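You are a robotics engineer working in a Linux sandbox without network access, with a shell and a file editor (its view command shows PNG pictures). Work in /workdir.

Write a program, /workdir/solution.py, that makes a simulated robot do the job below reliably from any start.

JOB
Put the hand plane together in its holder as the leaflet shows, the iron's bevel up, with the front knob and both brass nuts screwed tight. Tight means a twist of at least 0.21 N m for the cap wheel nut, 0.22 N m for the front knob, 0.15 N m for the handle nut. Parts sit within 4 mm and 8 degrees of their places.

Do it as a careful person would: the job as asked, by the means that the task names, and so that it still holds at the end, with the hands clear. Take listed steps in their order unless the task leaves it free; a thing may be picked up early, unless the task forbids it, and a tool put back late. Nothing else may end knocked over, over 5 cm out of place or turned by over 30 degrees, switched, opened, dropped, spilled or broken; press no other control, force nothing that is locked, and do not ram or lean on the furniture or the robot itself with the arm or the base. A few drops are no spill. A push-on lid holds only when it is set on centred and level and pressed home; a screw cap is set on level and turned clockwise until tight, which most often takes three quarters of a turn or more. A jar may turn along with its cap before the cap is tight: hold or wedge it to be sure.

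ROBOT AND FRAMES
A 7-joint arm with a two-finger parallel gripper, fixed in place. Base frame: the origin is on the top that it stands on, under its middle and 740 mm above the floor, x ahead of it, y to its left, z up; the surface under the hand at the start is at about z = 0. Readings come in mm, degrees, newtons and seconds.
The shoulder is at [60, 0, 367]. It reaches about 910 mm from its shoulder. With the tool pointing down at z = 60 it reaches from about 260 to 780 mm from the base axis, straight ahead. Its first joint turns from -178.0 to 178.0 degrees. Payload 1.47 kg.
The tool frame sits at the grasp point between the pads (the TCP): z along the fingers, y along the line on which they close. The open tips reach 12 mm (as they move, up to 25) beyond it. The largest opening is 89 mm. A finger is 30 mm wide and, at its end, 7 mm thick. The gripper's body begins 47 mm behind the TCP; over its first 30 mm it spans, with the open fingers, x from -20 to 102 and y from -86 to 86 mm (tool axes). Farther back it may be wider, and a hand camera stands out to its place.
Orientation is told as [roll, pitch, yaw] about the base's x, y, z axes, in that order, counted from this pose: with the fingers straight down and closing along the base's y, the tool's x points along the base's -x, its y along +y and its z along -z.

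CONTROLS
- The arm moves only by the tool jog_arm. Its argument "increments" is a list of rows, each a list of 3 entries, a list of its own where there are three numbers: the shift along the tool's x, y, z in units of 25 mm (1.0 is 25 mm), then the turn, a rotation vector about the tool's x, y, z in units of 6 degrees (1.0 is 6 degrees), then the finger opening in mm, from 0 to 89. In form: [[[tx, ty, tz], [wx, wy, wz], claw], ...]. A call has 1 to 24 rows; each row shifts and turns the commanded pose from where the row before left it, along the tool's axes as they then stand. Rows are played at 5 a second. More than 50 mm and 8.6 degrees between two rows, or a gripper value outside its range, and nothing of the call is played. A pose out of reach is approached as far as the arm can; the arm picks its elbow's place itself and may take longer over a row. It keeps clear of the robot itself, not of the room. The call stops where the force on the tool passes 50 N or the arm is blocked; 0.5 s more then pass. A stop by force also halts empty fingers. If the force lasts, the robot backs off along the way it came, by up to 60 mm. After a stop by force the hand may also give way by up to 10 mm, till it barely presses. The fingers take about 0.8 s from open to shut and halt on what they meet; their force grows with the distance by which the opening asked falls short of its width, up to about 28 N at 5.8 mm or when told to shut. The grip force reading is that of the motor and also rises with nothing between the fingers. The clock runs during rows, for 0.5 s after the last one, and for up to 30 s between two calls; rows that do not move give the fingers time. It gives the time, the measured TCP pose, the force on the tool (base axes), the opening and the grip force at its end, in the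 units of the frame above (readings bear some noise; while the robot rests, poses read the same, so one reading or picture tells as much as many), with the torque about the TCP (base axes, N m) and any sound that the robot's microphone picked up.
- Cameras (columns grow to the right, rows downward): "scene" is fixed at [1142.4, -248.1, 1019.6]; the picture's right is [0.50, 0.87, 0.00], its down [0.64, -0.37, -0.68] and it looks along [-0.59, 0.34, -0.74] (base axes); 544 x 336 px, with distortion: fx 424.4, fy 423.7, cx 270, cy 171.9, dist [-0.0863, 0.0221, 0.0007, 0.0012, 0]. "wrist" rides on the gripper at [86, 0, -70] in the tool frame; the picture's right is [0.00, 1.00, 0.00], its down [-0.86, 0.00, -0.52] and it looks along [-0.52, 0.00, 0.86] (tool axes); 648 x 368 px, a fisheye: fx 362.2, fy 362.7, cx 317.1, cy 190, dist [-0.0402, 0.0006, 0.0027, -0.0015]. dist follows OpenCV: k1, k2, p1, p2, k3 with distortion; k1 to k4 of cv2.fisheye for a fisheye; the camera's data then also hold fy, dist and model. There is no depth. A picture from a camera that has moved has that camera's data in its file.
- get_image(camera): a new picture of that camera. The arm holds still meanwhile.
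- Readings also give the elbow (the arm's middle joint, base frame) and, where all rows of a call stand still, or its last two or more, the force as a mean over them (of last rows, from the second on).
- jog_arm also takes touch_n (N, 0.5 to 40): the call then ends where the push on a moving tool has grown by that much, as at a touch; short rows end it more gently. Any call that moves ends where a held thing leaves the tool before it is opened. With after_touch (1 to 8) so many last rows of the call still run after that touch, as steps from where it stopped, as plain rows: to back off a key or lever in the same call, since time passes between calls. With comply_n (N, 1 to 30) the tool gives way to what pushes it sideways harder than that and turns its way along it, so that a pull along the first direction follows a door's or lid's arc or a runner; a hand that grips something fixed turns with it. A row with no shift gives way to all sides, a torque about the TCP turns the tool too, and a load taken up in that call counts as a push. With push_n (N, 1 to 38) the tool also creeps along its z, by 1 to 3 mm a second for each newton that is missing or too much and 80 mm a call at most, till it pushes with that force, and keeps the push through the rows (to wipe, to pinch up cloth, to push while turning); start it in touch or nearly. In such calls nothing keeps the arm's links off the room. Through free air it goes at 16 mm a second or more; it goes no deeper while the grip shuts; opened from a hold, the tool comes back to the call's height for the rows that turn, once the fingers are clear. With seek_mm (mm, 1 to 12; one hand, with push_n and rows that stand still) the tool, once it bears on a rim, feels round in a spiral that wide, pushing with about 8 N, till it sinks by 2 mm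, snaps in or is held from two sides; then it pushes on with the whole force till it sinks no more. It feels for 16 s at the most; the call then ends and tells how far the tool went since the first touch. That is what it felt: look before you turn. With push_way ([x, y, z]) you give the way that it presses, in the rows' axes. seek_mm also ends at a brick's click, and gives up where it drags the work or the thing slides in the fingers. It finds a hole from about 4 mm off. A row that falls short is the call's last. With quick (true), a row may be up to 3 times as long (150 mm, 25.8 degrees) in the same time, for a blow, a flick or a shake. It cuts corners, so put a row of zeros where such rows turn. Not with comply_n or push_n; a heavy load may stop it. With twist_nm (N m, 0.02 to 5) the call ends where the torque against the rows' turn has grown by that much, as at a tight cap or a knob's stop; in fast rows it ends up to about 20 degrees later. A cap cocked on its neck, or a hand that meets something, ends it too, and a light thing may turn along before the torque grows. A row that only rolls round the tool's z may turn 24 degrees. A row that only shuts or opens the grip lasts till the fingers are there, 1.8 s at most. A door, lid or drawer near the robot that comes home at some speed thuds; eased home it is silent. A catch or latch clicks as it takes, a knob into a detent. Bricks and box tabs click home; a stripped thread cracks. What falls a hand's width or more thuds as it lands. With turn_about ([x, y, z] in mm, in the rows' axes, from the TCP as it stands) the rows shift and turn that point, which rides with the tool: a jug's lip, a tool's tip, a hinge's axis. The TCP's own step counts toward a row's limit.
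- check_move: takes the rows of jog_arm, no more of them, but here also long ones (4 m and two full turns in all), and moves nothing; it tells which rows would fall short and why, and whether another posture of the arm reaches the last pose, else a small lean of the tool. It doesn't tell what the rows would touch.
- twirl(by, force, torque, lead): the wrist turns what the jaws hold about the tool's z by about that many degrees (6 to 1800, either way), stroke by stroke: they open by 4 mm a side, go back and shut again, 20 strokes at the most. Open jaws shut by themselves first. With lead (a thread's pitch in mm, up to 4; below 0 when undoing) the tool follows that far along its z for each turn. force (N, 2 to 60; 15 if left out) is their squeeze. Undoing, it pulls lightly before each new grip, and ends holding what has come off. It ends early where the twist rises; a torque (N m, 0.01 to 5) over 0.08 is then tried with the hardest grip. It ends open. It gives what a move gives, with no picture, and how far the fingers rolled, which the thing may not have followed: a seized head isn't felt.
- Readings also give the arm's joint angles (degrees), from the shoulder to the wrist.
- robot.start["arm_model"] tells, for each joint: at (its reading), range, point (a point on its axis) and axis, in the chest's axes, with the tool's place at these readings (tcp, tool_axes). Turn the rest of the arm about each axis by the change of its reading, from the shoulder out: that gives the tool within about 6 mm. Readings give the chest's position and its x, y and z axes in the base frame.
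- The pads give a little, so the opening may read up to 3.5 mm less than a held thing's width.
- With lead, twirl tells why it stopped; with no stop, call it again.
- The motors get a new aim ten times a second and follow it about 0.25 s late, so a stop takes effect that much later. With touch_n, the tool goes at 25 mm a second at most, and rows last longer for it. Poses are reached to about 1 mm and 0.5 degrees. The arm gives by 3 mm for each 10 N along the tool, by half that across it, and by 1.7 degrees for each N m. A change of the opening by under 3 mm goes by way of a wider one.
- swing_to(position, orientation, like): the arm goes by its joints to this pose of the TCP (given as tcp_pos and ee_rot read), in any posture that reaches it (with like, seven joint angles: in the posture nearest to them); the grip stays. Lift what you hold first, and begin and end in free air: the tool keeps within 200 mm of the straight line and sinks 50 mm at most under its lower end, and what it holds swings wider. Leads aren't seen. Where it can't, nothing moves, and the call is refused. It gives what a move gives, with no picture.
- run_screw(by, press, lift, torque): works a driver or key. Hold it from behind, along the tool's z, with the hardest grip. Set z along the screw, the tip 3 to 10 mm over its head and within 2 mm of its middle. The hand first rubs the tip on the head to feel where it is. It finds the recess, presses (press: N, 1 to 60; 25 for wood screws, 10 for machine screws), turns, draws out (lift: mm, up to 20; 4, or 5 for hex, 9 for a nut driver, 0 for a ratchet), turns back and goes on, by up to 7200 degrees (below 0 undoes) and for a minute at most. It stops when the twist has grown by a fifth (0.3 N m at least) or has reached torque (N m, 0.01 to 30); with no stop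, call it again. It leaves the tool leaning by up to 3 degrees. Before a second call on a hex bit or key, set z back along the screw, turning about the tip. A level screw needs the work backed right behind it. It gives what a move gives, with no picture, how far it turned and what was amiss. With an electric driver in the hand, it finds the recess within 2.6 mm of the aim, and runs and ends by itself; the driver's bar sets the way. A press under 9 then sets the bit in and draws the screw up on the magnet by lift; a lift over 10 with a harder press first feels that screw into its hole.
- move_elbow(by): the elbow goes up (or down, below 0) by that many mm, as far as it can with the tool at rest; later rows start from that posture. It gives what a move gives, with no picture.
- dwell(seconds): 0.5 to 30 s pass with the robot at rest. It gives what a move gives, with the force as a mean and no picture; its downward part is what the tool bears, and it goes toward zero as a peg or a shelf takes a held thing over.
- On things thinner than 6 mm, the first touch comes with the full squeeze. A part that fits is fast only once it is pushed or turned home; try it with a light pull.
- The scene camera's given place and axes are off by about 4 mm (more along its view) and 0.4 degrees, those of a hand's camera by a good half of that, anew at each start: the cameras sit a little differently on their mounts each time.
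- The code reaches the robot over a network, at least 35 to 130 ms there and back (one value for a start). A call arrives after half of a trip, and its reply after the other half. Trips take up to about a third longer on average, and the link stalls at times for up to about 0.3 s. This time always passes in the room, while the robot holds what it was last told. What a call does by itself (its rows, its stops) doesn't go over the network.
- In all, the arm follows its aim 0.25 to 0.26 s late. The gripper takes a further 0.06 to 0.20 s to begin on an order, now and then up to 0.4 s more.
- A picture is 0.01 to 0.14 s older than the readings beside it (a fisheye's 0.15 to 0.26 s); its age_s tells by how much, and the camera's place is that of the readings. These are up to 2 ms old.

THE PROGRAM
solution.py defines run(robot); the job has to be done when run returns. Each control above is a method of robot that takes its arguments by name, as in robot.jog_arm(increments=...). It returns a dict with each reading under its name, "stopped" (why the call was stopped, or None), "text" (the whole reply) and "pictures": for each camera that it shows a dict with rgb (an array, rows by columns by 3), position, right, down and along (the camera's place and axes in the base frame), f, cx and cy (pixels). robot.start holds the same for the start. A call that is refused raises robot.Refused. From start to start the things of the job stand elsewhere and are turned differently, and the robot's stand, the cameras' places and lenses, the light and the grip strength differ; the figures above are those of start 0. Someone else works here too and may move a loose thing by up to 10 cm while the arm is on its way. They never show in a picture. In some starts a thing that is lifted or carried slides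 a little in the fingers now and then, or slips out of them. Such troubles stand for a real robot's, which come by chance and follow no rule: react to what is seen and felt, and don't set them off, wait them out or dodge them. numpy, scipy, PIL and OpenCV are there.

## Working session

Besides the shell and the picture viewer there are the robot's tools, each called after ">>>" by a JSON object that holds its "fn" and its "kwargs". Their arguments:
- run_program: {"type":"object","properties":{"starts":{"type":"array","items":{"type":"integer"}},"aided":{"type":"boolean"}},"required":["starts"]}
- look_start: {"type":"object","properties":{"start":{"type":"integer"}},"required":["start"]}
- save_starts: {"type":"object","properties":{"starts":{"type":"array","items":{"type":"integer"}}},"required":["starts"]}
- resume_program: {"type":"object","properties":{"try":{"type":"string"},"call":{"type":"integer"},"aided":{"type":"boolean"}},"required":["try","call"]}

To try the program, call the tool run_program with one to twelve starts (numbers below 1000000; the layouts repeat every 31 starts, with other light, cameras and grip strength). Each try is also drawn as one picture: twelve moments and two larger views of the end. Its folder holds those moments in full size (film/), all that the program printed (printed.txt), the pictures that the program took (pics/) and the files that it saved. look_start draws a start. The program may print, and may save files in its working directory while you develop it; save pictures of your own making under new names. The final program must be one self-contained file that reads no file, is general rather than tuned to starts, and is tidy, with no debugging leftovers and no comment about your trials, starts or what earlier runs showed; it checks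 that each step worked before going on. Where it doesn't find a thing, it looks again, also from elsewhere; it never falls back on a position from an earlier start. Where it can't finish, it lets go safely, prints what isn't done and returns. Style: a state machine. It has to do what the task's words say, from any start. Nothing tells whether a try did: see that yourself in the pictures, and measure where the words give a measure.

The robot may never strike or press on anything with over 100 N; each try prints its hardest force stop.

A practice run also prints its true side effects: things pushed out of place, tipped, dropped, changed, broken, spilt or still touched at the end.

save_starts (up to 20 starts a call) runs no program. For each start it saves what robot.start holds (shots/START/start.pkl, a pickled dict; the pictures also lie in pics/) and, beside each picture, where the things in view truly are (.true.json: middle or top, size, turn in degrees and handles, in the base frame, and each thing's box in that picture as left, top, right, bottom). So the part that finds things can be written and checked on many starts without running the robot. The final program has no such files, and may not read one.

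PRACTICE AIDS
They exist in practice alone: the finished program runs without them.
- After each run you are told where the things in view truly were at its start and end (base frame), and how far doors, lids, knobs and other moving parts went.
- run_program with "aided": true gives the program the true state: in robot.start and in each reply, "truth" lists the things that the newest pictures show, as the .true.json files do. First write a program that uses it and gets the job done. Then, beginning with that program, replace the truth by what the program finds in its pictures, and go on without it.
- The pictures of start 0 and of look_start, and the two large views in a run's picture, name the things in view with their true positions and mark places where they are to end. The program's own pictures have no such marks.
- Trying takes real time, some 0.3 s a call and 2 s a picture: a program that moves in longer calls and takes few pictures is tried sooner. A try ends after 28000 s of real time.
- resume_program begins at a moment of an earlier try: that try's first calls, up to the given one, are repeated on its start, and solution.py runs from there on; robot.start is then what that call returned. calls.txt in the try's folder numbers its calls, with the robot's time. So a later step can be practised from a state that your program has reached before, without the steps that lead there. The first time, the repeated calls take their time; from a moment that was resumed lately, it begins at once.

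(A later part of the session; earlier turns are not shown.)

```bash
cd /workdir/dev; cat m4_plan.py m5_arm.py
```

```text
# ---------------------------------------------------------------- planning

class Chain:
    """The arm's kinematics, from the model that the robot gives."""

    def __init__(self, start):
        model = start["arm_model"]
        chest = np.array(start["chest position"])
        self.at, self.range = np.array(model["at"]), np.array(model["range"])
        self.points, self.axes = np.array(model["point"]) + chest, np.array(model["axis"])
        self.axes /= norm(self.axes)[:, None]
        self.tool = frame(np.array(model["tcp"]) + chest)
        self.tool[:3, :3] = Rotation.from_matrix(np.array(model["tool_axes"]).T).as_matrix()

    def forward(self, q):
        """The tool's pose, and a point on each joint's axis with its direction."""
        turn, shift, points, axes = np.eye(3), np.zeros(3), [], []
        for point, axis, angle in zip(self.points, self.axes, np.radians(q - self.at)):
            points.append(turn @ point + shift)
            axes.append(turn @ axis)
            turn = turn @ cv2.Rodrigues(axis * angle)[0]
            shift = points[-1] - turn @ point
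        pose = frame(shift)
        pose[:3, :3] = turn
        return pose @ self.tool, np.array(points), np.array(axes)

    def solve(self, tool, seed=None):
        """Joint angles with the elbow up and some room to each limit, or None."""
        if norm(apply(tool, (0, 0, -247)) - SHOULDER) > 722:
            return None
        if seed is None:
            wrist = apply(tool, (0, 0, -247)) - SHOULDER
            way = np.degrees(np.arctan2(wrist[1], wrist[0]))
            far = norm(wrist[:2])
            q = np.array([way, np.interp(far, [200, 700], [0, 65]), 0, np.interp(far, [200, 700], [160, 55]),
                          0, 35, wrap(way - split_turn(tool)[1] - 180)])
        else:
            q = np.array(seed, float)
        for _ in range(40):
            pose, points, axes = self.forward(q)
            turn = cv2.Rodrigues(tool[:3, :3] @ pose[:3, :3].T)[0].ravel()
            error = np.r_[tool[:3, 3] - pose[:3, 3], 200 * turn]
            if norm(error) < 0.5:
                break
            jacobian = np.vstack([np.cross(axes, pose[:3, 3] - points).T, 200 * axes.T])
            gain = jacobian.T @ np.linalg.inv(jacobian @ jacobian.T + 30 * np.eye(6))
            relax = -0.3 * np.radians(q) * [0, 0, 1, 0, 0.1, 0, 0] * min(1.0, norm(error) / 20)
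            step = np.degrees(gain @ error + relax - gain @ (jacobian @ relax))
            q = q + step * min(1.0, 20 / np.abs(step).max())
        else:
            return None
        if seed is None:
            q[6] = wrap(q[6])
        roomy = np.all((q > self.range[:, 0] + 9) & (q < self.range[:, 1] - 9))
        return q if roomy and q[3] > 36 else None

    def forearm(self, q):
        """Points along the links from the elbow to the flange."""
        points = self.forward(q)[1]
        return np.vstack([np.linspace(points[3], points[4], 6), np.linspace(points[4], points[6], 4)])


PALM = np.vstack([box_points((-27, -53, -80), (27, 53, -42), 10), box_points((-37, -53, -150), (37, 53, -80)),
                  box_points((-57, -21, -115), (-35, 21, -75), 10), box_points((75, -14, -100), (108, 14, -61), 10),
                  np.linspace((38, 0, -124), (80, 0, -90), 7)])


def hand_points(opening):
    tip, side = tip_reach(opening), opening / 2
    knuckle = np.array([0, np.interp(opening, [10, 89], [57, 88]), np.interp(opening, [10, 60, 89], [-38, -52, -68])])
    finger = np.vstack([box_points((-15, side, tip - 15), (15, side + 7, tip), 6),
                        box_points((-15, side, tip - 48), (15, side + 13, tip - 15), 8),
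                        *(np.linspace((x, side + 13, tip - 38), knuckle + (x, 0, 0), 6) for x in (-8, 8)),
                        np.linspace(knuckle, (0, 50, -88), 4)])
    return np.vstack([finger, finger * [1, -1, 1], PALM])


class World:
    """What is known of the bench, and the free room that it leaves."""

    def __init__(self, chain):
        self.chain = chain
        self.holder = self.plane = self.leaflet = self.rest = None
        self.loose = {}
        self.fitted = []

    def height_of(self, part, point):
        """The height of what a part near this point lies on."""
        resting = part is IRON and (self.rest is None or norm((point - self.rest[:3, 3])[:2]) < 45)
        return REST_HEIGHT if resting else 0.0

    def room_distance(self, points):
        """The distance of each point from the robot's stand, the walls and the leaflet."""
        found = [box_distance(points, (-135, -130, 60), (135, 210, 100)),
                 post_distance(points, (0, 0), 112, 70), post_distance(points, SHOULDER[:2], 66, 420),
                 post_distance(points, (-100, 165), 45, 2000)]
        if self.holder is not None:
            local = apply(inv(self.holder), points)
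            found += [BACK_WALL - local[:, 1], SIDE_WALLS - np.abs(local[:, 0])]
        if self.leaflet is not None:
            local = apply(inv(self.leaflet), points)
            lean = np.radians(LEAFLET_LEAN)
            found.append(np.maximum(
                box_distance(local, (-LEAFLET_WIDTH / 2, 0, 0), (LEAFLET_WIDTH / 2, LEAFLET_DEPTH, LEAFLET_HEIGHT)),
                local[:, 2] * np.sin(lean) - local[:, 1] * np.cos(lean)))
        return np.min(found, axis=0)

    def clearance(self, points, without=None):
        """The least distance of the points from anything but the bench top and one part."""
        least = self.room_distance(points).min()
        points = points[points[:, 2] < 200]
        if len(points) == 0:
            return least
        found = [part.distance(pose, points) for part, pose in self.loose.items() if part is not without]
        if self.rest is not None and without is not IRON:
            found.append(box_distance(apply(inv(self.rest), points), (-40, -18, 0), (40, 18, REST_HEIGHT)))
        if self.plane is not None:
            local = apply(inv(self.plane), points)
            found += [box_distance(local, (-166, -55, 0), (166, 55, 15)),
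                      box_distance(local, (-146, -32, 0), (146, 32, 36)),
                      box_distance(local, (-70, -32, 0), (15, 32, 50)),
                      post_distance(local, (ROD, 0), 3, ROD_TOP)]
            found += [part.distance(part.seat, local) for part in self.fitted]
        return min([least] + [d.min() for d in found])

    def free(self, tool, q, cloud, margin, without=None):
        points = apply(tool, cloud)
        links = self.chain.forearm(q)
        return (points[:, 2].min() > min(margin, 0.0) - 0.5 and self.clearance(points, without) > margin
                and self.clearance(links) > 58 and links[:, 2].min() > 100)

    def posture(self, tool, cloud, margin, without=None):
        """The joint angles at a pose if the arm reaches it and stands free there, else None."""
        if self.clearance(apply(tool, cloud), without) <= margin:
            return None
        q = self.chain.solve(tool)
        return q if q is not None and self.free(tool, q, cloud, margin, without) else None

    def route(self, start, q, goal, cloud):
        """The poses of a free way from `start` to `goal`, or None."""
        q_goal = self.chain.solve(goal)
        if q_goal is None:
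            return None
        a, b = start[:3, 3], goal[:3, 3]
        turn = wrap(split_turn(goal)[1] - split_turn(start)[1])
        expected = (q_goal[0] + q_goal[2] - q[0] - q[2]) - (q_goal[6] - q[6])
        turn += 360 * round((expected - turn) / 360)
        ends = [self.clearance(apply(pose, cloud)) for pose in (start, goal)]
        between = (a[:2] + b[:2]) / 2 - SHOULDER[:2]
        detours = [[], [SHOULDER[:2] + between / max(norm(between), 1) * 420]]
        if self.holder is not None:
            xa, xb = (apply(inv(self.holder), p)[0] for p in (a, b))
            detours += [[apply(self.holder, (x, y, 0))[:2] for x in xs]
                        for y in (-40, -180) for xs in ([xa], [xb], [xa, xb], [0])]
        below = max(pose[2, 3] - apply(pose, cloud)[:, 2].min() for pose in (start, goal))
        tries = [[a, b]]
        for height in (below + 75, below + 160, below + 220, below + 300):
            z = max(height, min(a[2], b[2]))
            tries += [[a, np.r_[a[:2], max(z, a[2])], *(np.r_[xy, z] for xy in via), np.r_[b[:2], max(z, b[2])], b]
                      for via in detours]
        for corners in tries:
            poses = interpolate(start, goal, corners, turn)
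            if self.follows(poses, q, cloud, (a, b), ends):
                return poses
        return None

    def follows(self, poses, q, cloud, ends, end_clearances):
        """Whether the arm gets through these poses; the margin shrinks towards tight ends."""
        margins = [min([20.0] + [0.7 * c - 1 + 0.15 * norm(pose[:3, 3] - p)
                                 for p, c in zip(ends, end_clearances)]) for pose in poses]
        if any(self.clearance(apply(pose, cloud)) <= m for pose, m in zip(poses, margins)):
            return False
        misses = 0
        for i, (pose, margin) in enumerate(zip(poses, margins)):
            solved = self.chain.solve(pose, q)
            if solved is None and misses == i and i < 4:
                misses += 1
                continue
            if solved is None or not self.free(pose, solved, cloud, margin):
                return False
            q = solved
        return True


def interpolate(start, goal, corners, turn, step=22.0, step_turn=4.0):
    """Poses along the corners; the hand turns on all legs but an upright first and last one."""
    (lean_a, yaw), (lean_b, _) = split_turn(start), split_turn(goal)
    legs = list(zip(corners, corners[1:]))
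    shares = np.array([norm((b - a)[:2]) + 1e-3 * (len(legs) == 1 or 0 < i < len(legs) - 1)
                       for i, (a, b) in enumerate(legs)])
    done = np.r_[0, np.cumsum(shares)] / shares.sum()
    swing = abs(turn) + norm(lean_b - lean_a)
    poses = []
    for (a, b), s0, s1 in zip(legs, done, done[1:]):
        n = int(np.ceil(max(norm(b - a) / step, swing * (s1 - s0) / step_turn) / 2)) * 2
        for u in np.arange(1, n + 1) / max(n, 1):
            s = s0 + (s1 - s0) * u
            poses.append(tool_pose(a + (b - a) * u, yaw + turn * s, lean_a + (lean_b - lean_a) * s))
    return poses or [goal]


def hover_over(tool, height):
    """The pose from which the hand comes in to a grasp."""
    way = np.array([0, 0, 1.0]) - tool[:3, 2]
    return moved_to(tool, tool[:3, 3] + way / norm(way) * height)


def can_pick(world, part, pose, grasp):
    """Whether the hand gets to a grasp, with the fingers open, and away again."""
    tool, cloud = pose @ grasp.tool, hand_points(grasp.opening)
    if world.clearance(apply(tool, hand_points(grasp.width)), part) < 2:
        return False
    return all(world.posture(hover_over(tool, h), cloud, margin, part) is not None
               for h, margin in ((0, 3), (30, 4), (70, 8)))


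# ---------------------------------------------------------------- moving

class Arm:
    """The arm and its hand; `aim` is the pose that it was last told to take."""

    def __init__(self, robot):
        self.robot, self.now, self.mount = robot, robot.start, NOMINAL_MOUNT
        self.aim, self.claw = self.tool, 89.0

    @property
    def tool(self):
        return frame(self.now["tcp_pos"], *self.now["ee_rot"][::-1]) @ DOWN

    @property
    def joints(self):
        return np.array(self.now["joint angles"], float)

    @property
    def width(self):
        return self.now["gripper_width"]

    def call(self, control, **arguments):
        """Runs a control after which the arm holds the pose that it has reached."""
        self.now = getattr(self.robot, control)(**arguments)
        self.aim = self.tool
        return self.now["stopped"]

    def play(self, poses, still=0, **options):
        """Goes through the poses, with a pause at each sharp corner. Returns why it stopped, or None."""
        steps, last, before = [], self.aim, np.zeros(3)
        for pose in poses:
            shift = pose[:3, 3] - last[:3, 3]
            if min(norm(shift), norm(before)) > 12 and shift @ before < 0.7 * norm(shift) * norm(before):
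                steps.append(np.zeros(6))
            steps.append(untwist(inv(last) @ pose))
            last, before = pose, shift
        rows = [[(s[:3] / 25).tolist(), (s[3:] / 6).tolist(), float(self.claw)] for s in steps + [np.zeros(6)] * still]
        for first in range(0, len(rows), 24):
            if self.call("jog_arm", increments=rows[first:first + 24], **options):
                return self.now["stopped"]
        self.aim = last
        return None

    def line(self, goal, step=25.0, still=0, **options):
        """Goes straight to a pose in rows no longer than `step`."""
        shift, turn = goal[:3, 3] - self.aim[:3, 3], untwist(inv(self.aim) @ goal)[3:]
        n = int(max(1, np.ceil(norm(shift) / step), np.ceil(norm(turn) / 6)))
        poses = [moved_to(self.aim @ twist(np.r_[0, 0, 0, turn * u]), self.aim[:3, 3] + shift * u)
                 for u in np.arange(1, n + 1) / n]
        return self.play(poses, still, **options)

    def settle(self, goal, within=(0.4, 0.4, 0.8), tries=6):
        """Corrects the aim by the readings until the tool is that near to a pose."""
        for _ in range(tries):
            error = untwist(inv(self.tool) @ goal)
            if np.all(np.abs(error[:3]) <= within) and norm(error[3:]) < 0.3:
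                break
            self.aim = moved_to(self.tool, self.tool[:3, 3] + 0.2 * (goal[:3, 3] - self.tool[:3, 3]))
            self.line(goal, still=1)
        self.aim = goal

    def close_in(self, poses):
        """Goes through the poses, and corrects the aim by the mean error of the readings at them."""
        for count, pose in enumerate(poses, 1):
            if self.line(pose, 10, still=int(count == 1), touch_n=15):
                return
            self.aim = pose @ twist(untwist(inv(pose) @ self.tool) / count)

    def grip(self, opening, still=1):
        self.claw = opening
        self.play([], still)

    def weigh(self):
        """The mean force on the tool at rest."""
        self.play([], 3)
        return np.array(self.now["mean force"], float)

    def look(self):
        picture = self.robot.get_image(camera="wrist")["pictures"]["wrist"]
        return View(picture, self.tool, self.mount, self.width)


def camera_pose(target, yaw, elevation, distance):
    """The tool's pose at which the wrist camera looks down at a point from that angle and distance."""
    tool = frame(yaw=yaw, pitch=elevation - 58.85) @ DOWN
    camera = tool @ NOMINAL_MOUNT
    return moved_to(tool, np.asarray(target) - camera[:3, 2] * distance - camera[:3, 3])
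```

```bash
cd /workdir/dev; cat m6_job.py m9_debug.py
```

```text
# ---------------------------------------------------------------- the job

SETBACKS_PER_PART = 6
SEARCH_OFFSETS = np.vstack([np.zeros((1, 3)), ring((0, 0, 0), 0.9, n=6)[[0, 3, 1, 4, 2, 5]], ring((0, 0, 0), 1.8, n=8)])


class Job:
    """The state machine. Each state is a method that returns the next state, or raises Trouble."""

    def __init__(self, robot):
        self.robot, self.arm, self.world = robot, Arm(robot), World(Chain(robot.start))
        self.views, self.setbacks = [], 0
        self.grasp = self.hold = self.goal = None

    @property
    def part(self):
        return PARTS[len(self.world.fitted)]

    @property
    def held(self):
        """The held part's pose in the tool's frame, or None."""
        return self.hold and self.hold.pose

    def run(self, state):
        while state:
            try:
                state = state()
            except (Trouble, self.robot.Refused) as trouble:
                print(f"{self.part.name}: {trouble}")
                self.setbacks += 1
                state = self.recover if self.setbacks <= SETBACKS_PER_PART else None

    # -- ways and views

    def cloud(self):
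        """Points on the hand and on what it holds, in the tool's frame."""
        points = hand_points(self.arm.width)
        return points if self.held is None else np.vstack([points, apply(self.held, self.part.cloud)])

    def travel(self, goal, opening=None):
        """Goes to a pose by a free way. Returns False if there is none."""
        arm = self.arm
        if abs(arm.joints[2]) > 20 and self.world.clearance(apply(arm.tool, self.cloud())) > 10:
            arm.call("move_elbow", by=200)
        cloud = self.cloud() if opening is None else np.vstack([self.cloud(), hand_points(opening)])
        way = self.world.route(arm.tool, arm.joints, goal, cloud)
        if way is None:
            return False
        arm.aim, arm.claw = arm.tool, arm.claw if opening is None else opening
        if arm.play(way[1::2] or way, still=2):
            raise Trouble(f"the arm was stopped on its way: {arm.now['stopped']}")
        return True

    def look_at(self, target, yaws, elevations, distances):
        """A picture of a point from the first of these places that the arm gets to, in a list."""
        for distance, elevation, yaw in itertools.product(distances, elevations, yaws):
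            pose = camera_pose(target, yaw, elevation, distance)
            if self.world.posture(pose, hand_points(89), 20) is not None and self.travel(pose, 89):
                return [self.arm.look()]
        return []

    def look_down(self, target, distances, turn=0):
        way = np.degrees(np.arctan2(target[1], target[0] - SHOULDER[0]))
        return self.look_at(target, way + turn + np.array([0, 40, -40, 90, -90]), (75, 60, 90, 50), distances)

    def take_stock(self, views, least):
        """Notes where the loose parts are in these views. Returns those that were seen."""
        world, found = self.world, {}
        wanted = [part for part in PARTS if part not in world.fitted]
        seen = sorted((s for view in views for s in sightings(view, world, wanted)), key=lambda s: -s[0])
        for score, part, pose in seen:
            if (part not in found and score > (least if part is self.part else max(least, 0.7 * (part in world.loose)))
                    and all(norm((pose - other)[:2, 3]) > 22 for other in found.values())):
                found[part] = pose
        note("stock", *["%s %.2f%s" % (p.name, k, "" if p in found and found[p] is q else "-") for k, p, q in seen if k > 0.5][:14])
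        world.loose.update(found)
        if IRON in found and world.rest is None:
            world.rest = raised(found[IRON], -REST_HEIGHT)
        return found

    # -- finding things

    def find_holder(self):
        arm, world = self.arm, self.world
        here = arm.tool[:3, 3]
        way = np.degrees(np.arctan2(here[1], here[0] - SHOULDER[0]))
        arm.line(moved_to(arm.tool, (*here[:2], max(here[2], 350))), 45)
        views = [View(self.robot.get_image(camera="scene")["pictures"]["scene"])]
        for turn in (np.clip(way, -15, 30), -35, 50):
            self.travel(tool_pose(apply(frame((SHOULDER[0], 0, 0), turn), (330, 0, 380)), turn))
            views.append(arm.look())
            holder, score = match_plan(views, 12, HOLDER_PLAN, (450, 50), 420, range(0, 180, 3))
            note("holder", score)
            if score > 0.75:
                break
        else:
            raise Trouble("the holder is not to be seen")
        holder = match_plan(views, 12, HOLDER_PLAN, holder[:2, 3], 24, heading(holder) + np.arange(-4, 4.1), 2.0)[0]
        if apply(inv(holder), (0, 0, 0))[1] > 0:
            holder = holder @ frame(yaw=180)
        world.holder = world.plane = holder
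        world.leaflet, score = match_plan(views, 0, LEAFLET_PLAN, apply(holder, (-30, 110, 0)), 160,
                                          heading(holder) + np.arange(-14, 15, 2))
        note("leaflet", score, untwist(inv(holder) @ world.leaflet))
        self.views = views[1:]
        return self.survey

    def survey(self):
        """Looks over the whole bench, from other sides too while a part is missing."""
        world, views, self.views = self.world, self.views, []
        missing = set(PARTS) - set(world.fitted)
        for turn, y, distances in ((0, -90, (400, 450)), (-60, -200, (330, 400)), (60, 20, (330, 400))):
            targets = [apply(world.holder, (x, y, 0)) for x in (-290, 0, 290)]
            for target in sorted(targets, key=lambda t: norm(t - self.arm.tool[:3, 3])):
                views += self.look_down(target, distances, turn)
            if not missing - set(self.take_stock(views, 0.6)):
                break
        if self.part not in world.loose:
            raise Trouble("it is not to be seen")
        return self.calibrate if self.arm.mount is NOMINAL_MOUNT else self.approach

    def calibrate(self):
        """Measures the holder's place and the camera's seat on the hand."""
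        arm, world, views = self.arm, self.world, []
        for x, turn, elevations, distances in ((0, 90, (75, 65), (310,)), (-125, 90, (60, 70), (190, 230)),
                                               (-125, 0, (65, 75), (190, 230)), (125, 0, (75, 65), (260, 290)),
                                               (125, 90, (60, 70), (260, 290)), (125, 180, (65, 75), (260, 290)),
                                               (-125, 180, (75, 65), (190, 230))):
            yaws = heading(world.holder) + turn + np.array([0, 25, -25])
            views += self.look_at(apply(world.holder, (x, 0, 14)), yaws, elevations, distances)
        holder, mount = world.holder, arm.mount
        for reach in (10, 4, 2):
            holder, mount, count = calibrate(views, holder, mount, reach)
        note("calibrated", len(views), count, untwist(inv(NOMINAL_MOUNT) @ mount), holder[:2, 3], heading(holder))
        if count < 10:
            raise Trouble("the holder's screws are not to be seen")
        world.holder, arm.mount = holder, mount
        note("studs", stud_contrast(views, holder), stud_contrast(views, holder @ frame(yaw=180)))
        world.plane = max((holder, holder @ frame(yaw=180)), key=lambda plane: stud_contrast(views, plane))
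        return self.approach

    def search(self):
        """Looks for the part round the place where it was last."""
        world = self.world
        last = world.loose.get(self.part, self.arm.tool)
        for turn in (0, 70):
            if self.part in self.take_stock(self.look_down((*last[:2, 3], 0), (300, 360, 420), turn), 0.62):
                return self.approach
        world.loose.pop(self.part, None)
        return self.survey

    # -- taking a part

    def choose_grasp(self, pose):
        part, yaw = self.part, split_turn(self.arm.tool)[1]
        for grasps in (part.grasps, part.fetches):
            for grasp in sorted(grasps, key=lambda g: g.cost + abs(wrap(heading(pose) + g.yaw - yaw)) / 400):
                if can_pick(self.world, part, pose, grasp):
                    yield grasp

    def approach(self):
        """Goes over the part and sees how it lies."""
        arm, world, part = self.arm, self.world, self.part
        if part not in world.loose:
            return self.survey
        pose = world.loose[part]
        for grasp in itertools.islice(self.choose_grasp(pose), 8):
            if any(self.travel(hover_over(pose @ grasp.tool, h), grasp.opening) for h in (100, 70)):
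                break
        else:
            raise Trouble("the hand does not get to it")
        self.grasp = grasp
        note("grasp", grasp in part.grasps, grasp.yaw, grasp.lean, np.round(grasp.tips, 1))
        view = arm.look()
        if part not in self.take_stock([view], 0.5):
            return self.search
        seen = world.loose[part] = self.locate(view, pose if part.round else world.loose[part], world.loose[part])
        change = inv(pose) @ seen
        if norm(change[:2, 3]) > 12 or abs(heading(change)) > 12:
            return self.approach
        return self.pick

    def locate(self, view, turned_as, near):
        """The part's pose on the bench, close to a guess."""
        part = self.part
        pose, share = fit_edges([view], part.pieces, part.marks, moved_to(turned_as, near[:3, 3]), bench_spread(part),
                                (4, 3, 2))
        note("located", pose[:2, 3], heading(pose), share)
        show(view, part, pose)
        if share < 0.35:
            raise Trouble("it does not lie where it was seen")
        return pose

    def pick(self):
        arm, world, part, grasp = self.arm, self.world, self.part, self.grasp
        pose = world.loose[part]
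        arm.line(hover_over(pose @ grasp.tool, 45), still=2)
        pose = world.loose[part] = self.locate(arm.look(), pose, pose)
        tool = pose @ grasp.tool
        if arm.line(hover_over(tool, 2), 8, touch_n=4):
            raise Trouble("the fingers met something on the way to it")
        arm.line(tool, still=1)
        arm.settle(tool, (0.6, 1.0, 0.5))
        arm.grip(0, 2)
        note("gripped", arm.width, arm.now["grip_force"], arm.now["contact_force"], untwist(inv(tool) @ arm.tool))
        if abs(arm.width - grasp.width) > 3:
            arm.grip(grasp.opening)
            raise Trouble("the fingers did not close on it")
        self.hold = Hold(arm.look(), part, twist(untwist(inv(arm.tool) @ tool) * (1, 0, 1, 0, 1, 0)) @ inv(grasp.tool))
        del world.loose[part]
        if arm.line(hover_over(tool, 15), 5) or arm.line(hover_over(tool, 60), 15, still=2):
            raise Trouble("it was lost in lifting")
        note("lifted", arm.width, arm.now["mean force"])
        return self.carry if grasp in part.grasps else self.put_down

    def check_hold(self):
        """Sees how the part lies in the fingers now."""
        if abs(self.arm.width - self.grasp.width) > 4:
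            raise Trouble("it is no longer held as it was")
        view = self.arm.look()
        match = self.hold.follow(view)
        note("hold", self.hold.tipped, self.hold.slid, "match", match, "width", self.arm.width, "gap", self.gap())
        show(view, self.part, view.tool @ self.hold.pose)

    def free_places(self):
        """Poses on open mat from which the part can be taken for fitting, the nearest first."""
        world, part, here = self.world, self.part, self.arm.tool @ self.held
        spots = apply(world.holder, [(x, y, 0) for x in range(-330, 331, 30) for y in range(-360, -109, 25)])
        spots = [s for s in spots if 340 < norm(s[:2] - SHOULDER[:2]) < 600
                 and world.clearance(ring(s + (0, 0, 5), part.radius)) > 35 and world.clearance(s[None]) > 35]
        for spot in sorted(spots, key=lambda s: norm(s - here[:3, 3])):
            for turn in (0, 30, -30, 60, -60, 90, -90, 135, -135):
                pose = frame(spot, heading(here) + turn)
                if any(can_pick(world, part, pose, g) for g in part.grasps[:None if part.round else 1]):
                    yield pose

    def put_down(self):
        """Sets the part down where it can be taken afresh."""
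        arm, world, part = self.arm, self.world, self.part
        for pose in itertools.islice(self.free_places(), 150):
            tool = pose @ inv(self.held)
            if (world.posture(raised(tool, 10), hand_points(self.grasp.opening), 5) is not None
                    and self.travel(raised(tool, 25))):
                break
        else:
            raise Trouble("there is no room to set it down")
        self.check_hold()
        tool = pose @ inv(self.held)
        arm.line(raised(tool, 8), 8)
        arm.line(raised(tool, -4), 2, touch_n=3)
        note("put down", untwist(inv(pose) @ arm.tool @ self.held))
        arm.grip(self.grasp.opening, 2)
        world.loose[part], self.hold = pose, None
        arm.line(hover_over(arm.tool, 70), 15)
        return self.approach

    # -- fitting a part

    def seat_tool(self, gap, offset=(0, 0, 0)):
        """The tool's pose with the held part that far over its seat."""
        seat = frame(offset) @ raised(self.world.plane @ self.part.seat, gap)
        if self.part.round:
            seat = frame(seat[:3, 3], heading(self.world.holder) + 90 - split_turn(inv(self.held))[1])
        return seat @ inv(self.held)

    def gap(self):
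        """How far the held part's nose is over its seat."""
        return (apply(self.arm.tool @ self.held, self.part.nose) - apply(self.part.seat, self.part.nose))[2]

    def carry(self):
        hover = self.seat_tool(self.part.rims[0] + 12)
        while self.world.clearance(apply(hover, self.cloud())) < 10 and hover[2, 3] < 400:
            hover = raised(hover, 5)
        if not self.travel(hover):
            raise Trouble("there is no way to its seat")
        return self.insert

    def lower(self, offset):
        """Lowers the held part slowly past each rim. Returns whether it got to its seat or thread."""
        arm, part = self.arm, self.part
        end = THREAD_LENGTH * part.round
        for rim in part.rims:
            for _ in range(3):
                if self.gap() < rim + 2.5 or not arm.line(self.seat_tool(rim + 1.5, offset), 4, touch_n=12):
                    break
            arm.line(self.seat_tool(rim - 4, offset), 0.5, touch_n=15)
            note("rim", rim, (apply(inv(self.world.plane) @ arm.tool @ self.held, part.nose) - apply(part.seat, part.nose)), arm.now["contact_force"])
            self.check_hold()
            if self.gap() > max(rim - 2, end + 1.2):
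                return False
            note(*probe(self, rim))
        if self.gap() > end + 1:
            arm.line(self.seat_tool(end, offset), 1.5, touch_n=10)
            note("end", (apply(inv(self.world.plane) @ arm.tool @ self.held, part.nose) - apply(part.seat, part.nose)), arm.now["contact_force"])
            self.check_hold()
        return self.gap() < end + 2.5

    def insert(self):
        """Puts the part into its seat; where it catches, lifts it and tries a little aside."""
        arm, part = self.arm, self.part
        self.check_hold()
        for offset in SEARCH_OFFSETS:
            arm.close_in([self.seat_tool(part.rims[0] + height, offset) for height in (9, 7, 5, 3.5, 2)])
            if self.lower(offset):
                self.goal = arm.tool
                return self.tighten if part.round else self.release
            arm.line(raised(arm.aim, part.rims[0] + 6 - self.gap()), 5)
            self.check_hold()
            if abs(self.hold.tipped) > 9 or abs(self.hold.slid) > 2:
                raise Trouble("it has shifted in the fingers")
        raise Trouble("it does not go into its seat")

    def tighten(self):
        """Screws the part down until the twist rises, then a little harder."""
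        arm, part, turned = self.arm, self.part, 0.0
        self.hold, axis = None, (self.world.plane @ part.seat)[:2, 3]
        while turned < 360 * (THREAD_LENGTH / THREAD_PITCH + 2):
            stopped = arm.call("twirl", by=1800, force=15, torque=1.2 * part.torque, lead=THREAD_PITCH)
            turned += arm.now["fingers rolled"]
            arm.claw = arm.width
            sunk = min(turned / 360 * THREAD_PITCH, THREAD_LENGTH)
            arm.settle(tool_pose((*axis, self.goal[2, 3] - sunk), split_turn(arm.tool)[1]))
            if stopped and "twist" in stopped:
                arm.call("twirl", by=40, force=15, torque=1.5 * part.torque, lead=THREAD_PITCH)
                note("turned", turned)
                return self.release
        raise Trouble("it does not get tight")

    def release(self):
        arm, world, part = self.arm, self.world, self.part
        arm.grip(max(self.grasp.width + 10, arm.width), 2)
        self.hold = None
        arm.line(raised(arm.tool, 60), 12, still=2)
        view, seat = arm.look(), world.plane @ part.seat
        pose, share = fit_edges([view], part.pieces, part.marks, seat, (2, 2, 1, 1, 1, 0 if part.round else 3), (4, 3, 2), on_mat=False)
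        note("seated", untwist(inv(seat) @ pose), share)
        show(view, part, pose)
        world.fitted.append(part)
        self.setbacks = 0
        return self.approach if len(world.fitted) < len(PARTS) else None

    def recover(self):
        """Gets clear, sets down what is still held, and looks for the part again."""
        arm, world = self.arm, self.world
        arm.play([], 2)
        if self.held is not None and arm.width < 3:
            self.hold = None
        arm.aim = arm.tool
        for _ in range(6):
            if world.clearance(apply(arm.tool, self.cloud())) > 15 and arm.tool[2, 3] > 70:
                break
            arm.line(raised(arm.tool, 25), 5, touch_n=10)
        if self.held is not None:
            return self.put_down
        return self.find_holder if self.arm.mount is NOMINAL_MOUNT else self.search


def run(robot):
    job = Job(robot)
    job.run(job.find_holder)


# ================================================================ DEV ONLY
import pickle, io, base64, traceback, time, zlib
np.set_printoptions(suppress=True, precision=2, linewidth=200)
DBG = dict(calls=0, t=0, views=[], shows=[], truth={}, snaps={}, state='')
_print = print
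LOG = open('log.txt', 'w')
def print(*a, **k): _print(*a, file=LOG, flush=True)
def note(*a):
    if not a: return
    print('  ', *[('%.2f' % x if isinstance(x, (float, np.floating)) else x) for x in a])
def show(view, part, pose):
    DBG['shows'].append((getattr(view, 'index', -1), part.name, pose, DBG['state']))
def brief(o):
    skip = ('joint angles', 'elbow', 'chest', 'contact_force', 'grip_force', 'joints allow')
    return ' | '.join(l for l in o['text'].split('\n') if not l.startswith(skip))[:600]
class Spy:
    def __init__(s, r): s.r = r; s.start = r.start; s.Refused = r.Refused
    def __getattr__(s, n):
        def f(**k):
            DBG['calls'] += 1
            if n == 'twirl' and FAST:
                k['by'] = 100 if k['by'] > 100 else 6
                o = s.r.twirl(**k); o['stopped'] = 'twist (skipped)'; return o
            o = getattr(s.r, n)(**k)
            DBG['t'] = o.get('t', DBG['t'])
            for t in o.get('truth') or []: DBG['truth'][t['name']] = t
            if n in ('twirl',) or 'push_n' in k or 'twist_nm' in k or 'sound' in o['text'] or 'hear' in o['text']: print('    #%d %s %s' % (DBG['calls'], n, {a: b for a, b in k.items() if a != 'increments'}), brief(o))
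            elif o.get('stopped'): print('    #%d stopped' % DBG['calls'], o['stopped'][:50 if 'as was asked' in o['stopped'] else 300])
            if o.get('pictures') and n != 'get_image' and 0: print('pictures with', n)
            return o
        return f
_look = Arm.look
def look(self):
    v = _look(self); v.index = len(DBG['views'])
    DBG['views'].append(dict(picture=v.lens, tool=v.tool, opening=v.opening, state=DBG['state'], call=DBG['calls'], truth=dict(DBG['truth'])))
    if VERBOSE and DBG['truth'] and DBG.get('part') and not DBG['state'].startswith(('find_h','surv','calib')):
        t = DBG['truth'].get(DBG['part'])
        j = DBG.get('job')
        if t and j is not None and j.held is not None:
            P = v.tool @ j.held; c = apply(P, j.part.middle)
            print('      truth-held', np.round(np.array(t['centre']) - c, 1), 'yaw %.0f tilt %s/%.0f' % (wrap(t['yaw'] - heading(P)), t['tilt'], tilt_of(P)))
        elif t: print('      truth', t['name'], t['centre'], t['yaw'], t['tilt'], t['foot_top_z'])
    return v
Arm.look = look
_OBJ = {p.name: p for p in PARTS}
for p in PARTS:
    for i, g in enumerate(p.grasps + p.fetches): _OBJ['%s/%d' % (p.name, i)] = g
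_IDS = {id(o): k for k, o in _OBJ.items()}
class Pk(pickle.Pickler):
    def persistent_id(s, o): return 'Hold' if o is Hold else _IDS.get(id(o))
class Un(pickle.Unpickler):
    def persistent_load(s, k): return Hold if k == 'Hold' else _OBJ[k]
def snapshot(job, state):
    b = io.BytesIO()
    j = {k: v for k, v in vars(job).items() if k not in ('arm', 'world', 'robot', 'views') and not isinstance(v, View) and not callable(v)}
    Pk(b).dump(dict(state=state.__name__, job=j, world={k: v for k, v in vars(job.world).items() if k != 'chain'}, chain=vars(job.world.chain),
                    arm=dict(aim=job.arm.aim, claw=job.arm.claw, mount=job.arm.mount, now={k: v for k, v in job.arm.now.items() if k not in ('pictures', 'truth')})))
    DBG['snaps'][DBG['calls']] = b.getvalue()
def probe(job, rim):
    if not PROBE or rim != job.part.rims[0] + 0 * 1 or DBG.get('probed') == job.part.name: return ()
    DBG['probed'] = job.part.name
    arm, P, part = job.arm, job.world.plane, job.part
    home = arm.aim; f0 = None
    if part is ADJUSTER: home = raised(home, -3.5); arm.line(home, 0.5)
    f0 = arm.weigh()
    for ax in (0, 1):
        for sg in (1, -1):
            L = []
            for k in range(1, 12):
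                arm.line(moved_to(home, home[:3, 3] + P[:3, ax] * sg * 0.3 * k), still=3)
                e = apply(inv(P) @ arm.tool @ job.held, part.nose) - apply(part.seat, part.nose); f = (np.array(arm.now['mean force']) - f0) @ P[:3, ax]
                L.append('%.2f:%.1f' % (e[ax], f))
                if -sg * f > 2.0: break
            print('   probe', part.name, 'xy'[ax], sg, *L)
            arm.line(home, still=1)
    return ()
class Halt(BaseException): pass
def watch(job):
    def wrapped(name):
        f = getattr(Job, name)
        def g(self):
            part = self.part.name if len(self.world.fitted) < 8 else '-'
            DBG['state'] = name + ' ' + part; DBG['part'] = part
            snapshot(self, g)
            print('[%d t=%.0f v%d] %s' % (DBG['calls'], DBG['t'], len(DBG['views']), DBG['state']))
            if STOP and DBG['state'].startswith(STOP) and DBG['calls'] != DBG.get('first'): raise Halt()
            try: return f(self)
            except Trouble as e:
                print('   TROUBLE', DBG['state'], e); DBG['troubles'] = DBG.get('troubles', 0) + 1
                if DBG['troubles'] >= MAXT: raise Halt()
                raise
        g.__name__ = name
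        setattr(Job, name, g)
    for n in STATES:
        if hasattr(Job, n): wrapped(n)
STATES = 'find_holder survey calibrate search approach pick carry insert tighten release relay put_down verify recover finish inspect'.split()
def run(robot):
    spy = Spy(robot)
    for t in robot.start.get('truth') or []: DBG['truth'][t['name']] = t
    try:
        if RESUME:
            d = Un(io.BytesIO(zlib.decompress(base64.b64decode(RESUME[1])))).load(); DBG['calls'] = DBG['first'] = RESUME[0]
            spy.start = d['arm']['now']
            Chain.__init__ = lambda s, start: vars(s).update(d['chain'])
            job = Job(spy); vars(job).update(d['job']); vars(job.world).update(d['world']); vars(job.arm).update(d['arm'])
            first = d['state']
            if AT: DBG['calls'] = DBG['first'] = AT; job.arm.now = robot.start if 'tcp_pos' in robot.start else robot.dwell(seconds=0.5); job.arm.aim = job.arm.tool
        else:
            job = Job(spy); first = 'find_holder'
        DBG['part'] = job.part.name if len(job.world.fitted) < 8 else None
        watch(job)
        DBG['job'] = job
        if EXPERIMENT: EXPERIMENT(job)
        else: job.run(getattr(job, first))
    except Halt:
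        pass
    except Exception:
        print(traceback.format_exc()[-1500:])
    print('END calls', DBG['calls'], 't', DBG['t'], 'pictures', len(DBG['views']), 'cpu %.0f' % time.process_time())
    j = DBG.get('job')
    print('FITTED', len(j.world.fitted), 'troubles', DBG.get('troubles', 0))
    L = open('log.txt').read().split('\n')
    _print(' ; '.join(l.strip()[:90] for l in L if 'TROUBLE' in l or 'Error' in l or l.startswith(('FITTED', 'END')) or 'sound' in l)[-600:])
    for v in DBG['views']:
        v['picture'] = dict(v['picture'], rgb=cv2.imencode('.png', v['picture']['rgb'])[1])
    pickle.dump(dict(views=DBG['views'], shows=DBG['shows'], snaps=DBG['snaps'], mount=j.arm.mount, plane=j.world.plane, holder=j.world.holder, leaflet=j.world.leaflet), open('dbg.pkl', 'wb'))
EXPERIMENT = None
```

```bash
cd /workdir/dev; cat lib.py sh.py build.py rep.sh ed.py truth.py t_plan.py; nproc; free -g
```

```text
import time,sys,pickle,glob
exec(''.join(open('/workdir/dev/'+f).read() for f in ('m1_geom.py','m2_parts.py','m3_vision.py','m4_plan.py')))
from truth import *
from cam import save,sheet,bright
np.set_printoptions(suppress=True,precision=2,linewidth=200)
BODY={12:(500,300,0),13:(530,-35,-45),16:(500,400,0),18:(450,350,0)}
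def world_of(s):
    T=things(s); w=World(Chain(start(s%31)))
    if 'plane body' in T: b=T['plane body']; w.holder=w.plane=frame((*b['centre'][:2],0),b['yaw'])
    else: w.holder=w.plane=frame((*BODY[s%31][:2],0),BODY[s%31][2])
    l=T.get('leaflet'); w.leaflet=(frame((*l['centre'][:2],0),l['yaw']) if l else w.holder@frame((0,200,0)))@frame((0,-96.5,0))
    for p in PARTS: t=T[p.name]; w.loose[p]=frame((*t['centre'][:2],14 if p is IRON else 0),t['yaw'])
    w.rest=raised(w.loose[IRON],-14)
    return w
def draw(view,items,crop=None,zoom=3,g=.7):
    im=bright(view.rgb,g); im=cv2.resize(im,None,fx=zoom,fy=zoom,interpolation=cv2.INTER_CUBIC); allp=[]
    for pieces,marks,pose,col in items:
        p,n,o=outline(view,pieces,marks,pose,view.fingers())
        if len(p)==0: continue
        px=(view.project(apply(pose,p))+.5)*zoom-.5; allp.append(px)
        for q in px: cv2.circle(im,tuple(np.round(q).astype(int)),1,col,-1)
    if crop and allp:
        c=np.vstack(allp); c=((c.min(0)+c.max(0))/2).astype(int); im=np.pad(im,((crop,crop),(crop,crop),(0,0)))[c[1]+crop//2:c[1]+crop//2+crop,c[0]+crop//2:c[0]+crop//2+crop]
    return im
NAMED={p.name:p for p in PARTS}
class Run:
    def __init__(s,n):
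        n,st=(str(n).split('.')+['*'])[:2]; s.dir=glob.glob('/workdir/runs/%03d_start%s'%(int(n),st))[0]; s.d=pickle.load(open(s.dir+'/dbg.pkl','rb')); s.start=int(re.search(r'start(\d+)',s.dir).group(1))
        s.mount,s.plane,s.shows=s.d['mount'],s.d['plane'],s.d['shows']
    def view(s,i,mount=None):
        v=s.d['views'][i]; return View(dict(v['picture'],rgb=cv2.imdecode(v['picture']['rgb'],1)),v['tool'],s.mount if mount is None else mount,v['opening'])
    def __len__(s): return len(s.d['views'])
import re
def label(im,t): cv2.putText(im,t,(4,16),0,.5,(255,255,0),1); return im
def grid(ims,name,n=4): sheet([ims[i:i+n] for i in range(0,len(ims),n)],name)
import io
def snap(r,call):
    O={p.name:p for p in PARTS}
    class G:
        def __init__(s,k): s.k=k
    class Un(pickle.Unpickler):
        def persistent_load(s,k):
            if k=='Hold': return Hold
            if '/' in k:
                n,i=k.split('/'); g=O[n].grasps+O[n].fetches; return g[min(int(i),len(g)-1)]
            return O[k]
        def find_class(s,m,n):
            try: return super().find_class(m,n)
            except Exception: return type(n,(),{})
    return Un(io.BytesIO(r.d['snaps'][call])).load()
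"""sh.py RUN [s|v] [from to | list] : shows (model overlays) or raw views"""
from lib import *
r=Run(sys.argv[1]); mode=sys.argv[2]; sel=eval('np.r_[%s]'%sys.argv[3]) if len(sys.argv)>3 else None
if mode=='s':
    ims=[label(draw(r.view(i),[(NAMED[n].pieces,NAMED[n].marks,pose,(0,255,0))],crop=480,zoom=2),'%d %s'%(i,st)) for i,n,pose,st in r.shows if sel is None or i in sel]
    grid(ims,'o',4)
else:
    z=float(sys.argv[4]) if len(sys.argv)>4 else 1
    ims=[label(cv2.resize(bright(r.view(i).rgb,.7),None,fx=z,fy=z,interpolation=cv2.INTER_CUBIC),'%d %s'%(i,r.d['views'][i]['state'])) for i in (range(len(r)) if sel is None else sel)]
    grid(ims,'o',max(1,int(3/z)))
#!/usr/bin/env python3
"""build.py [stop=STATE] [resume=RUN:CALL] [exp=file] | final"""
import sys,glob,pickle,base64,zlib,re
A=dict(a.split('=',1) if '=' in a else (a,1) for a in sys.argv[1:])
src=''.join(open(f).read() for f in sorted(glob.glob('/workdir/dev/m[1-8]_*.py')))
if 'final' in A:
    src=re.sub(r'(?m)^ *(note|show)\(.*\n','',src)
else:
    src+=open('/workdir/dev/m9_debug.py').read()
    src+='STOP=%r\nVERBOSE=%r\n'%(A.get('stop'),'quiet' not in A)
    src+='FAST=%r\nMAXT=%d\n'%('fast' in A,int(A.get('maxt',99)))
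    src+='PROBE=%r\n'%('probe' in A)
    src+='AT=%d\n'%int(A.get('at',0))
    if 'resume' in A:
        r,c=A['resume'].split(':'); r,st=(r.split('.')+['*'])[:2]; d=pickle.load(open(glob.glob('/workdir/runs/%03d_start%s/dbg.pkl'%(int(r),st))[0],'rb'))
        src+='RESUME=(%d,%r)\n'%(int(c),base64.b64encode(zlib.compress(d['snaps'][int(c)])).decode())
    else: src+='RESUME=None\n'
    if 'exp' in A: src+=open('/workdir/dev/'+A['exp']).read()
compile(src,'solution.py','exec')
open('/workdir/solution.py','w').write(src); print('built',len(src.splitlines()),'lines')
#!/bin/bash
# rep.sh RUN : one-line-per-event digest
for d in /workdir/runs/$(printf %03d $1)_start*; do echo "== $(basename $d)"; grep -h "$2" $d/log.txt | cut -c1-${3:-130}; done
def sub(f,a,b,n=1):
    f='/workdir/dev/'+f; s=open(f).read(); assert a in s,(f,a); open(f,'w').write(s.replace(a,b) if n==0 else s.replace(a,b,n))
def between(f,a,b,new):
    """replace from the start of a up to (not incl.) b"""
    f='/workdir/dev/'+f; s=open(f).read(); i=s.index(a); j=s.index(b,i) if b else len(s); open(f,'w').write(s[:i]+new+s[j:])
import json,pickle,numpy as np
def things(s):
    T={}
    for c in ('scene','wrist'):
        for t in json.load(open(f'/workdir/shots/{s%31}/pics/000_{c}.true.json'))['things']: T[t['name']]=t
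    return T
def start(s): return pickle.load(open(f'/workdir/shots/{s}/start.pkl','rb'))
from lib import *
if __name__=='__main__':
  for s in range(31):
    w=world_of(s); o=[]; t0=time.time()
    for p in PARTS:
        pose=w.loose[p]
        g=[g for g in p.grasps if can_pick(w,p,pose,g)]
        if not g:
            f=next((g for g in sorted(p.fetches,key=lambda g:g.cost) if can_pick(w,p,pose,g)),None)
            o.append('%s:%s'%(p.name,f and (f.yaw,f.lean,round(f.tips[0]))))
        elif not p.round and g[0] is not p.grasps[0]: o.append(p.name+'*')
        if not p.round and w.chain.solve(w.plane@p.seat@p.grasps[0].tool) is None: o.append('SEAT '+p.name)
        del w.loose[p]; w.fitted.append(p)
    print(s,'%.1fs'%(time.time()-t0),'; '.join(o))
2
               total        used        free      shared  buff/cache   available
Mem:               3           0           3           0           0           3
Swap:              0           0           0
```

```bash
cd /workdir/runs; ls 022_start1; grep -n -B12 -A14 "TROUBLE" 022_start1/log.txt | cut -c1-260 | head -120
```

```text
calls.txt
dbg.pkl
film
film.png
log.txt
pics
printed.txt
solution.py
62-   seated [ 0.6   0.31 -0.02  0.12  0.08  0.45] 0.86
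63-[98 t=150 v27] approach lever cap
64-   grasp False 0 0 [-10.   0.   1.]
65-      truth lever cap [297.0, 351.0, 10.0] -11.0 12 [-14.0, 35.0]
66-   stock lever cap 0.94
67-   located [297.03 350.65] -10.77 0.87
68-[100 t=153 v28] pick lever cap
69-      truth lever cap [297.0, 351.0, 10.0] -11.0 12 [-14.0, 35.0]
70-   located [296.74 350.63] -10.44 0.81
71-   gripped 44.00 27.70 [-0.2, -0.4, 0.0] [0.28 0.42 0.2  0.2  0.2  0.06]
72-      truth lever cap [297.0, 351.0, 11.0] -11.0 12 [-14.0, 35.0]
73-    #112 stopped stopped in row 5: the held thing left the tool; the commanded pose is now the measured one
74:   TROUBLE pick lever cap it was lost in lifting
75-lever cap: it was lost in lifting
76-[112 t=168 v30] recover lever cap
77-[113 t=169 v30] search lever cap
78-      truth lever cap [279.0, 350.0, 10.0] -15.0 12 [-14.0, 35.0]
79-   stock lever cap 0.89 front knob 0.73
80-[117 t=179 v31] approach lever cap
81-   grasp True 0 6 [25.   0.  10.5]
82-      truth lever cap [279.0, 350.0, 10.0] -15.0 12 [-14.0, 35.0]
83-   stock lever cap 0.88
84-   located [279.52 349.55] -14.27 0.89
85-[120 t=188 v32] pick lever cap
86-      truth lever cap [279.0, 350.0, 10.0] -15.0 12 [-14.0, 35.0]
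87-   located [279.12 349.37] -14.22 0.78
88-   gripped 23.80 28.20 [-0.3, 0.4, 0.5] [ 0.13 -0.   -0.41 -0.07 -0.2  -0.32]
89-      truth lever cap [279.0, 349.0, 10.0] -14.0 12 [-14.0, 35.0]
90-   lifted 23.80 [-0.18, -0.11, -1.41]
91-[133 t=204 v34] carry lever cap
92-    #134 stopped stopped in row 7: the held thing left the tool; the commanded pose is now the measured one
93:   TROUBLE carry lever cap the arm was stopped on its way: stopped in row 7: the held thing left the tool; the commanded pose is now the measured one
94-lever cap: the arm was stopped on its way: stopped in row 7: the held thing left the tool; the commanded pose is now the measured one
95-[134 t=206 v34] recover lever cap
96-[135 t=207 v34] search lever cap
97-      truth lever cap [352.0, 347.0, 27.0] 0.0 3 [8.0, 47.0]
98-   stock front knob 0.91
99-      truth lever cap [352.0, 347.0, 27.0] 0.0 3 [8.0, 47.0]
100-   stock cap wheel nut 0.84
101-[141 t=221 v36] survey lever cap
102-   stock mouth lever 0.94 front knob 0.92 mouth lever 0.91- front knob 0.88- plane handle 0.85 plane handle 0.84- cap wheel nut 0.83 cap wheel nut 0.82- handle nut 0.80 front knob 0.76- plane handle 0.65- mouth lever 0.64- mouth lever 0.60- plane handle 0.
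103-   stock mouth lever 0.94 front knob 0.92 mouth lever 0.91- front knob 0.90- front knob 0.88- handle nut 0.86 plane handle 0.85 plane handle 0.84- cap wheel nut 0.83 cap wheel nut 0.82- handle nut 0.80- plane handle 0.79- front knob 0.76- plane handle 0.65
104-   stock mouth lever 0.94 front knob 0.92 mouth lever 0.91- front knob 0.90- front knob 0.88- plane handle 0.87 handle nut 0.86 handle nut 0.86- plane handle 0.85- plane handle 0.84- cap wheel nut 0.83 cap wheel nut 0.82- handle nut 0.80- plane handle 0.79
105:   TROUBLE survey lever cap it is not to be seen
106-lever cap: it is not to be seen
107-[166 t=269 v45] recover lever cap
108-[167 t=274 v45] search lever cap
109-      truth lever cap [352.0, 347.0, 27.0] 0.0 3 [8.0, 47.0]
110-   stock
111-      truth lever cap [352.0, 347.0, 27.0] 0.0 3 [8.0, 47.0]
112-   stock
113-[171 t=278 v47] survey lever cap
114-   stock mouth lever 0.93 mouth lever 0.92- front knob 0.92 cap wheel nut 0.90 front knob 0.88- cap wheel nut 0.83- plane handle 0.82 plane handle 0.82- handle nut 0.81 front knob 0.77- plane handle 0.67- mouth lever 0.67- plane handle 0.64- mouth lever 0.
115-   stock mouth lever 0.93 mouth lever 0.92- front knob 0.92 front knob 0.90- cap wheel nut 0.90 front knob 0.88- handle nut 0.86 cap wheel nut 0.83- plane handle 0.82 plane handle 0.82- handle nut 0.81- plane handle 0.80- front knob 0.77- plane handle 0.67
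116-   stock mouth lever 0.93 mouth lever 0.92- front knob 0.92 cap wheel nut 0.90 front knob 0.90- cap wheel nut 0.90- front knob 0.88- handle nut 0.86 handle nut 0.85- mouth lever 0.84- plane handle 0.84 cap wheel nut 0.83- plane handle 0.82- plane handle 0.
117:   TROUBLE survey lever cap it is not to be seen
118-lever cap: it is not to be seen
119-[193 t=333 v56] recover lever cap
120-[194 t=338 v56] search lever cap
121-      truth lever cap [352.0, 347.0, 27.0] 0.0 3 [8.0, 47.0]
122-   stock
123-      truth lever cap [352.0, 347.0, 27.0] 0.0 3 [8.0, 47.0]
124-   stock handle nut 0.87 plane handle 0.86 plane handle 0.69-
125-[198 t=348 v58] survey lever cap
126-   stock mouth lever 0.95 mouth lever 0.92- front knob 0.91 cap wheel nut 0.89 front knob 0.87- plane handle 0.87 cap wheel nut 0.84- cap wheel nut 0.80- plane handle 0.80- handle nut 0.80 front knob 0.75- plane handle 0.67- mouth lever 0.64- mouth lever 0
127-   stock mouth lever 0.95 mouth lever 0.92- front knob 0.91 front knob 0.91- cap wheel nut 0.89 front knob 0.87- plane handle 0.87 cap wheel nut 0.84- handle nut 0.83 cap wheel nut 0.80- plane handle 0.80- handle nut 0.80- plane handle 0.77- front knob 0.7
128-   stock mouth lever 0.95 mouth lever 0.92- front knob 0.91 front knob 0.91- cap wheel nut 0.89 front knob 0.87- plane handle 0.87 plane handle 0.87- handle nut 0.86 cap wheel nut 0.84- handle nut 0.83- cap wheel nut 0.80- plane handle 0.80- handle nut 0.8
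129:   TROUBLE survey lever cap it is not to be seen
130-END calls 223 t 397.6 pictures 67 cpu 56
131-FITTED 2 troubles 5
```

```bash
cd /workdir/runs; grep -h -B7 -A1 "held thing" 022_start9/log.txt 022_start10/log.txt | cut -c1-260; echo; cd ../dev; ./rep.sh 22 'hold ' 100 | awk '{ if ($1=="==") print; else if ($3>0.8 || $3<-0.8 || $2>3 || $2<-3 || $5<0.6) print }'
```

```text
[253 t=390 v67] pick handle nut
      truth handle nut [691.0, 108.0, 8.0] 100.0 0 [0.0, 15.0]
   located [690.78 108.27] 0.00 0.91
   gripped 20.90 28.10 [0.1, 0.4, 0.4] [ 0.52  0.45 -0.45  0.1   0.1  -0.1 ]
      truth handle nut [691.0, 108.0, 8.0] 100.0 0 [0.0, 15.0]
   lifted 20.90 [-0.12, 0.08, 0.01]
[261 t=400 v69] carry handle nut
    #263 stopped stopped in row 7: the held thing left the tool; the commanded pose is now the measured one
   TROUBLE carry handle nut the arm was stopped on its way: stopped in row 7: the held thing left the tool; the commanded pose is now the measured one
handle nut: the arm was stopped on its way: stopped in row 7: the held thing left the tool; the commanded pose is now the measured one
[263 t=404 v69] recover handle nut
--
[255 t=349 v64] pick plane handle
      truth plane handle [324.0, -53.0, 50.0] 60.0 0 [0.0, 100.0]
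   located [323.   -53.47] 59.69 0.70
   gripped 24.20 20.60 [0.6, -0.2, -1.1] [-0.66 -0.21 -0.89  0.3  -0.   -0.11]
      truth plane handle [323.0, -53.0, 50.0] 60.0 0 [0.0, 100.0]
   lifted 24.20 [-0.17, -0.25, -0.23]
[269 t=364 v66] carry plane handle
    #271 jog_arm {} t: 369.8 | tcp_pos: [332.5, 52.6, 251.9] | ee_rot: [0.3, 0.3, 135.9] | moment: [-0.01, 0.0, -0.03] | gripper_width: 0.1 | heard: thud | stopped in row 15: the held thing left the tool; the commanded pose is now the measured one
   TROUBLE carry plane handle the arm was stopped on its way: stopped in row 15: the held thing left the tool; the commanded pose is now the measured one
plane handle: the arm was stopped on its way: stopped in row 15: the held thing left the tool; the commanded pose is now the measured one
[271 t=370 v66] recover plane handle

== 022_start0
== 022_start1
== 022_start10
   hold -5.50 1.00 match 0.90 width 23.90 gap 39.66
   hold -5.50 1.00 match 0.93 width 23.90 gap 20.03
   hold -5.50 1.00 match 0.93 width 23.90 gap 0.03
   hold -0.75 3.35 match 0.88 width 36.80 gap 26.95
   hold -0.75 3.35 match 0.84 width 36.80 gap 8.55
   hold -1.50 3.35 match 0.87 width 36.80 gap 5.85
== 022_start3
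== 022_start4
   hold 9.00 1.85 match 1.05 width 50.60 gap -0.69
== 022_start5
   hold 0.00 6.80 match 0.92 width 23.90 gap 113.00
   hold 0.00 6.80 match 0.92 width 23.90 gap 104.10
   hold 0.75 6.80 match 0.79 width 23.90 gap 4.17
   hold 0.00 6.80 match 0.73 width 23.90 gap 0.33
== 022_start6
== 022_start7
   hold 3.25 -0.05 match 1.00 width 17.80 gap 16.56
   hold 3.25 -0.05 match 0.98 width 17.80 gap 18.83
   hold 3.25 -0.05 match 0.94 width 17.80 gap 11.57
   hold 3.50 -0.05 match 0.91 width 17.80 gap 8.45
   hold 3.50 -0.05 match 0.89 width 17.80 gap 0.13
== 022_start8
== 022_start9
   hold -2.50 1.05 match 0.90 width 17.90 gap 49.42
   hold -2.25 1.05 match 0.94 width 17.90 gap 11.23
   hold -2.25 1.05 match 0.95 width 17.90 gap 7.53
   hold -2.25 1.05 match 0.95 width 17.90 gap -0.17
   hold 0.00 6.35 match 0.96 width 24.20 gap 112.86
   hold 0.00 6.35 match 0.95 width 24.20 gap 104.65
   hold 0.00 6.35 match 0.76 width 24.20 gap 6.35
   hold 0.00 6.70 match 0.79 width 24.20 gap 0.31
```

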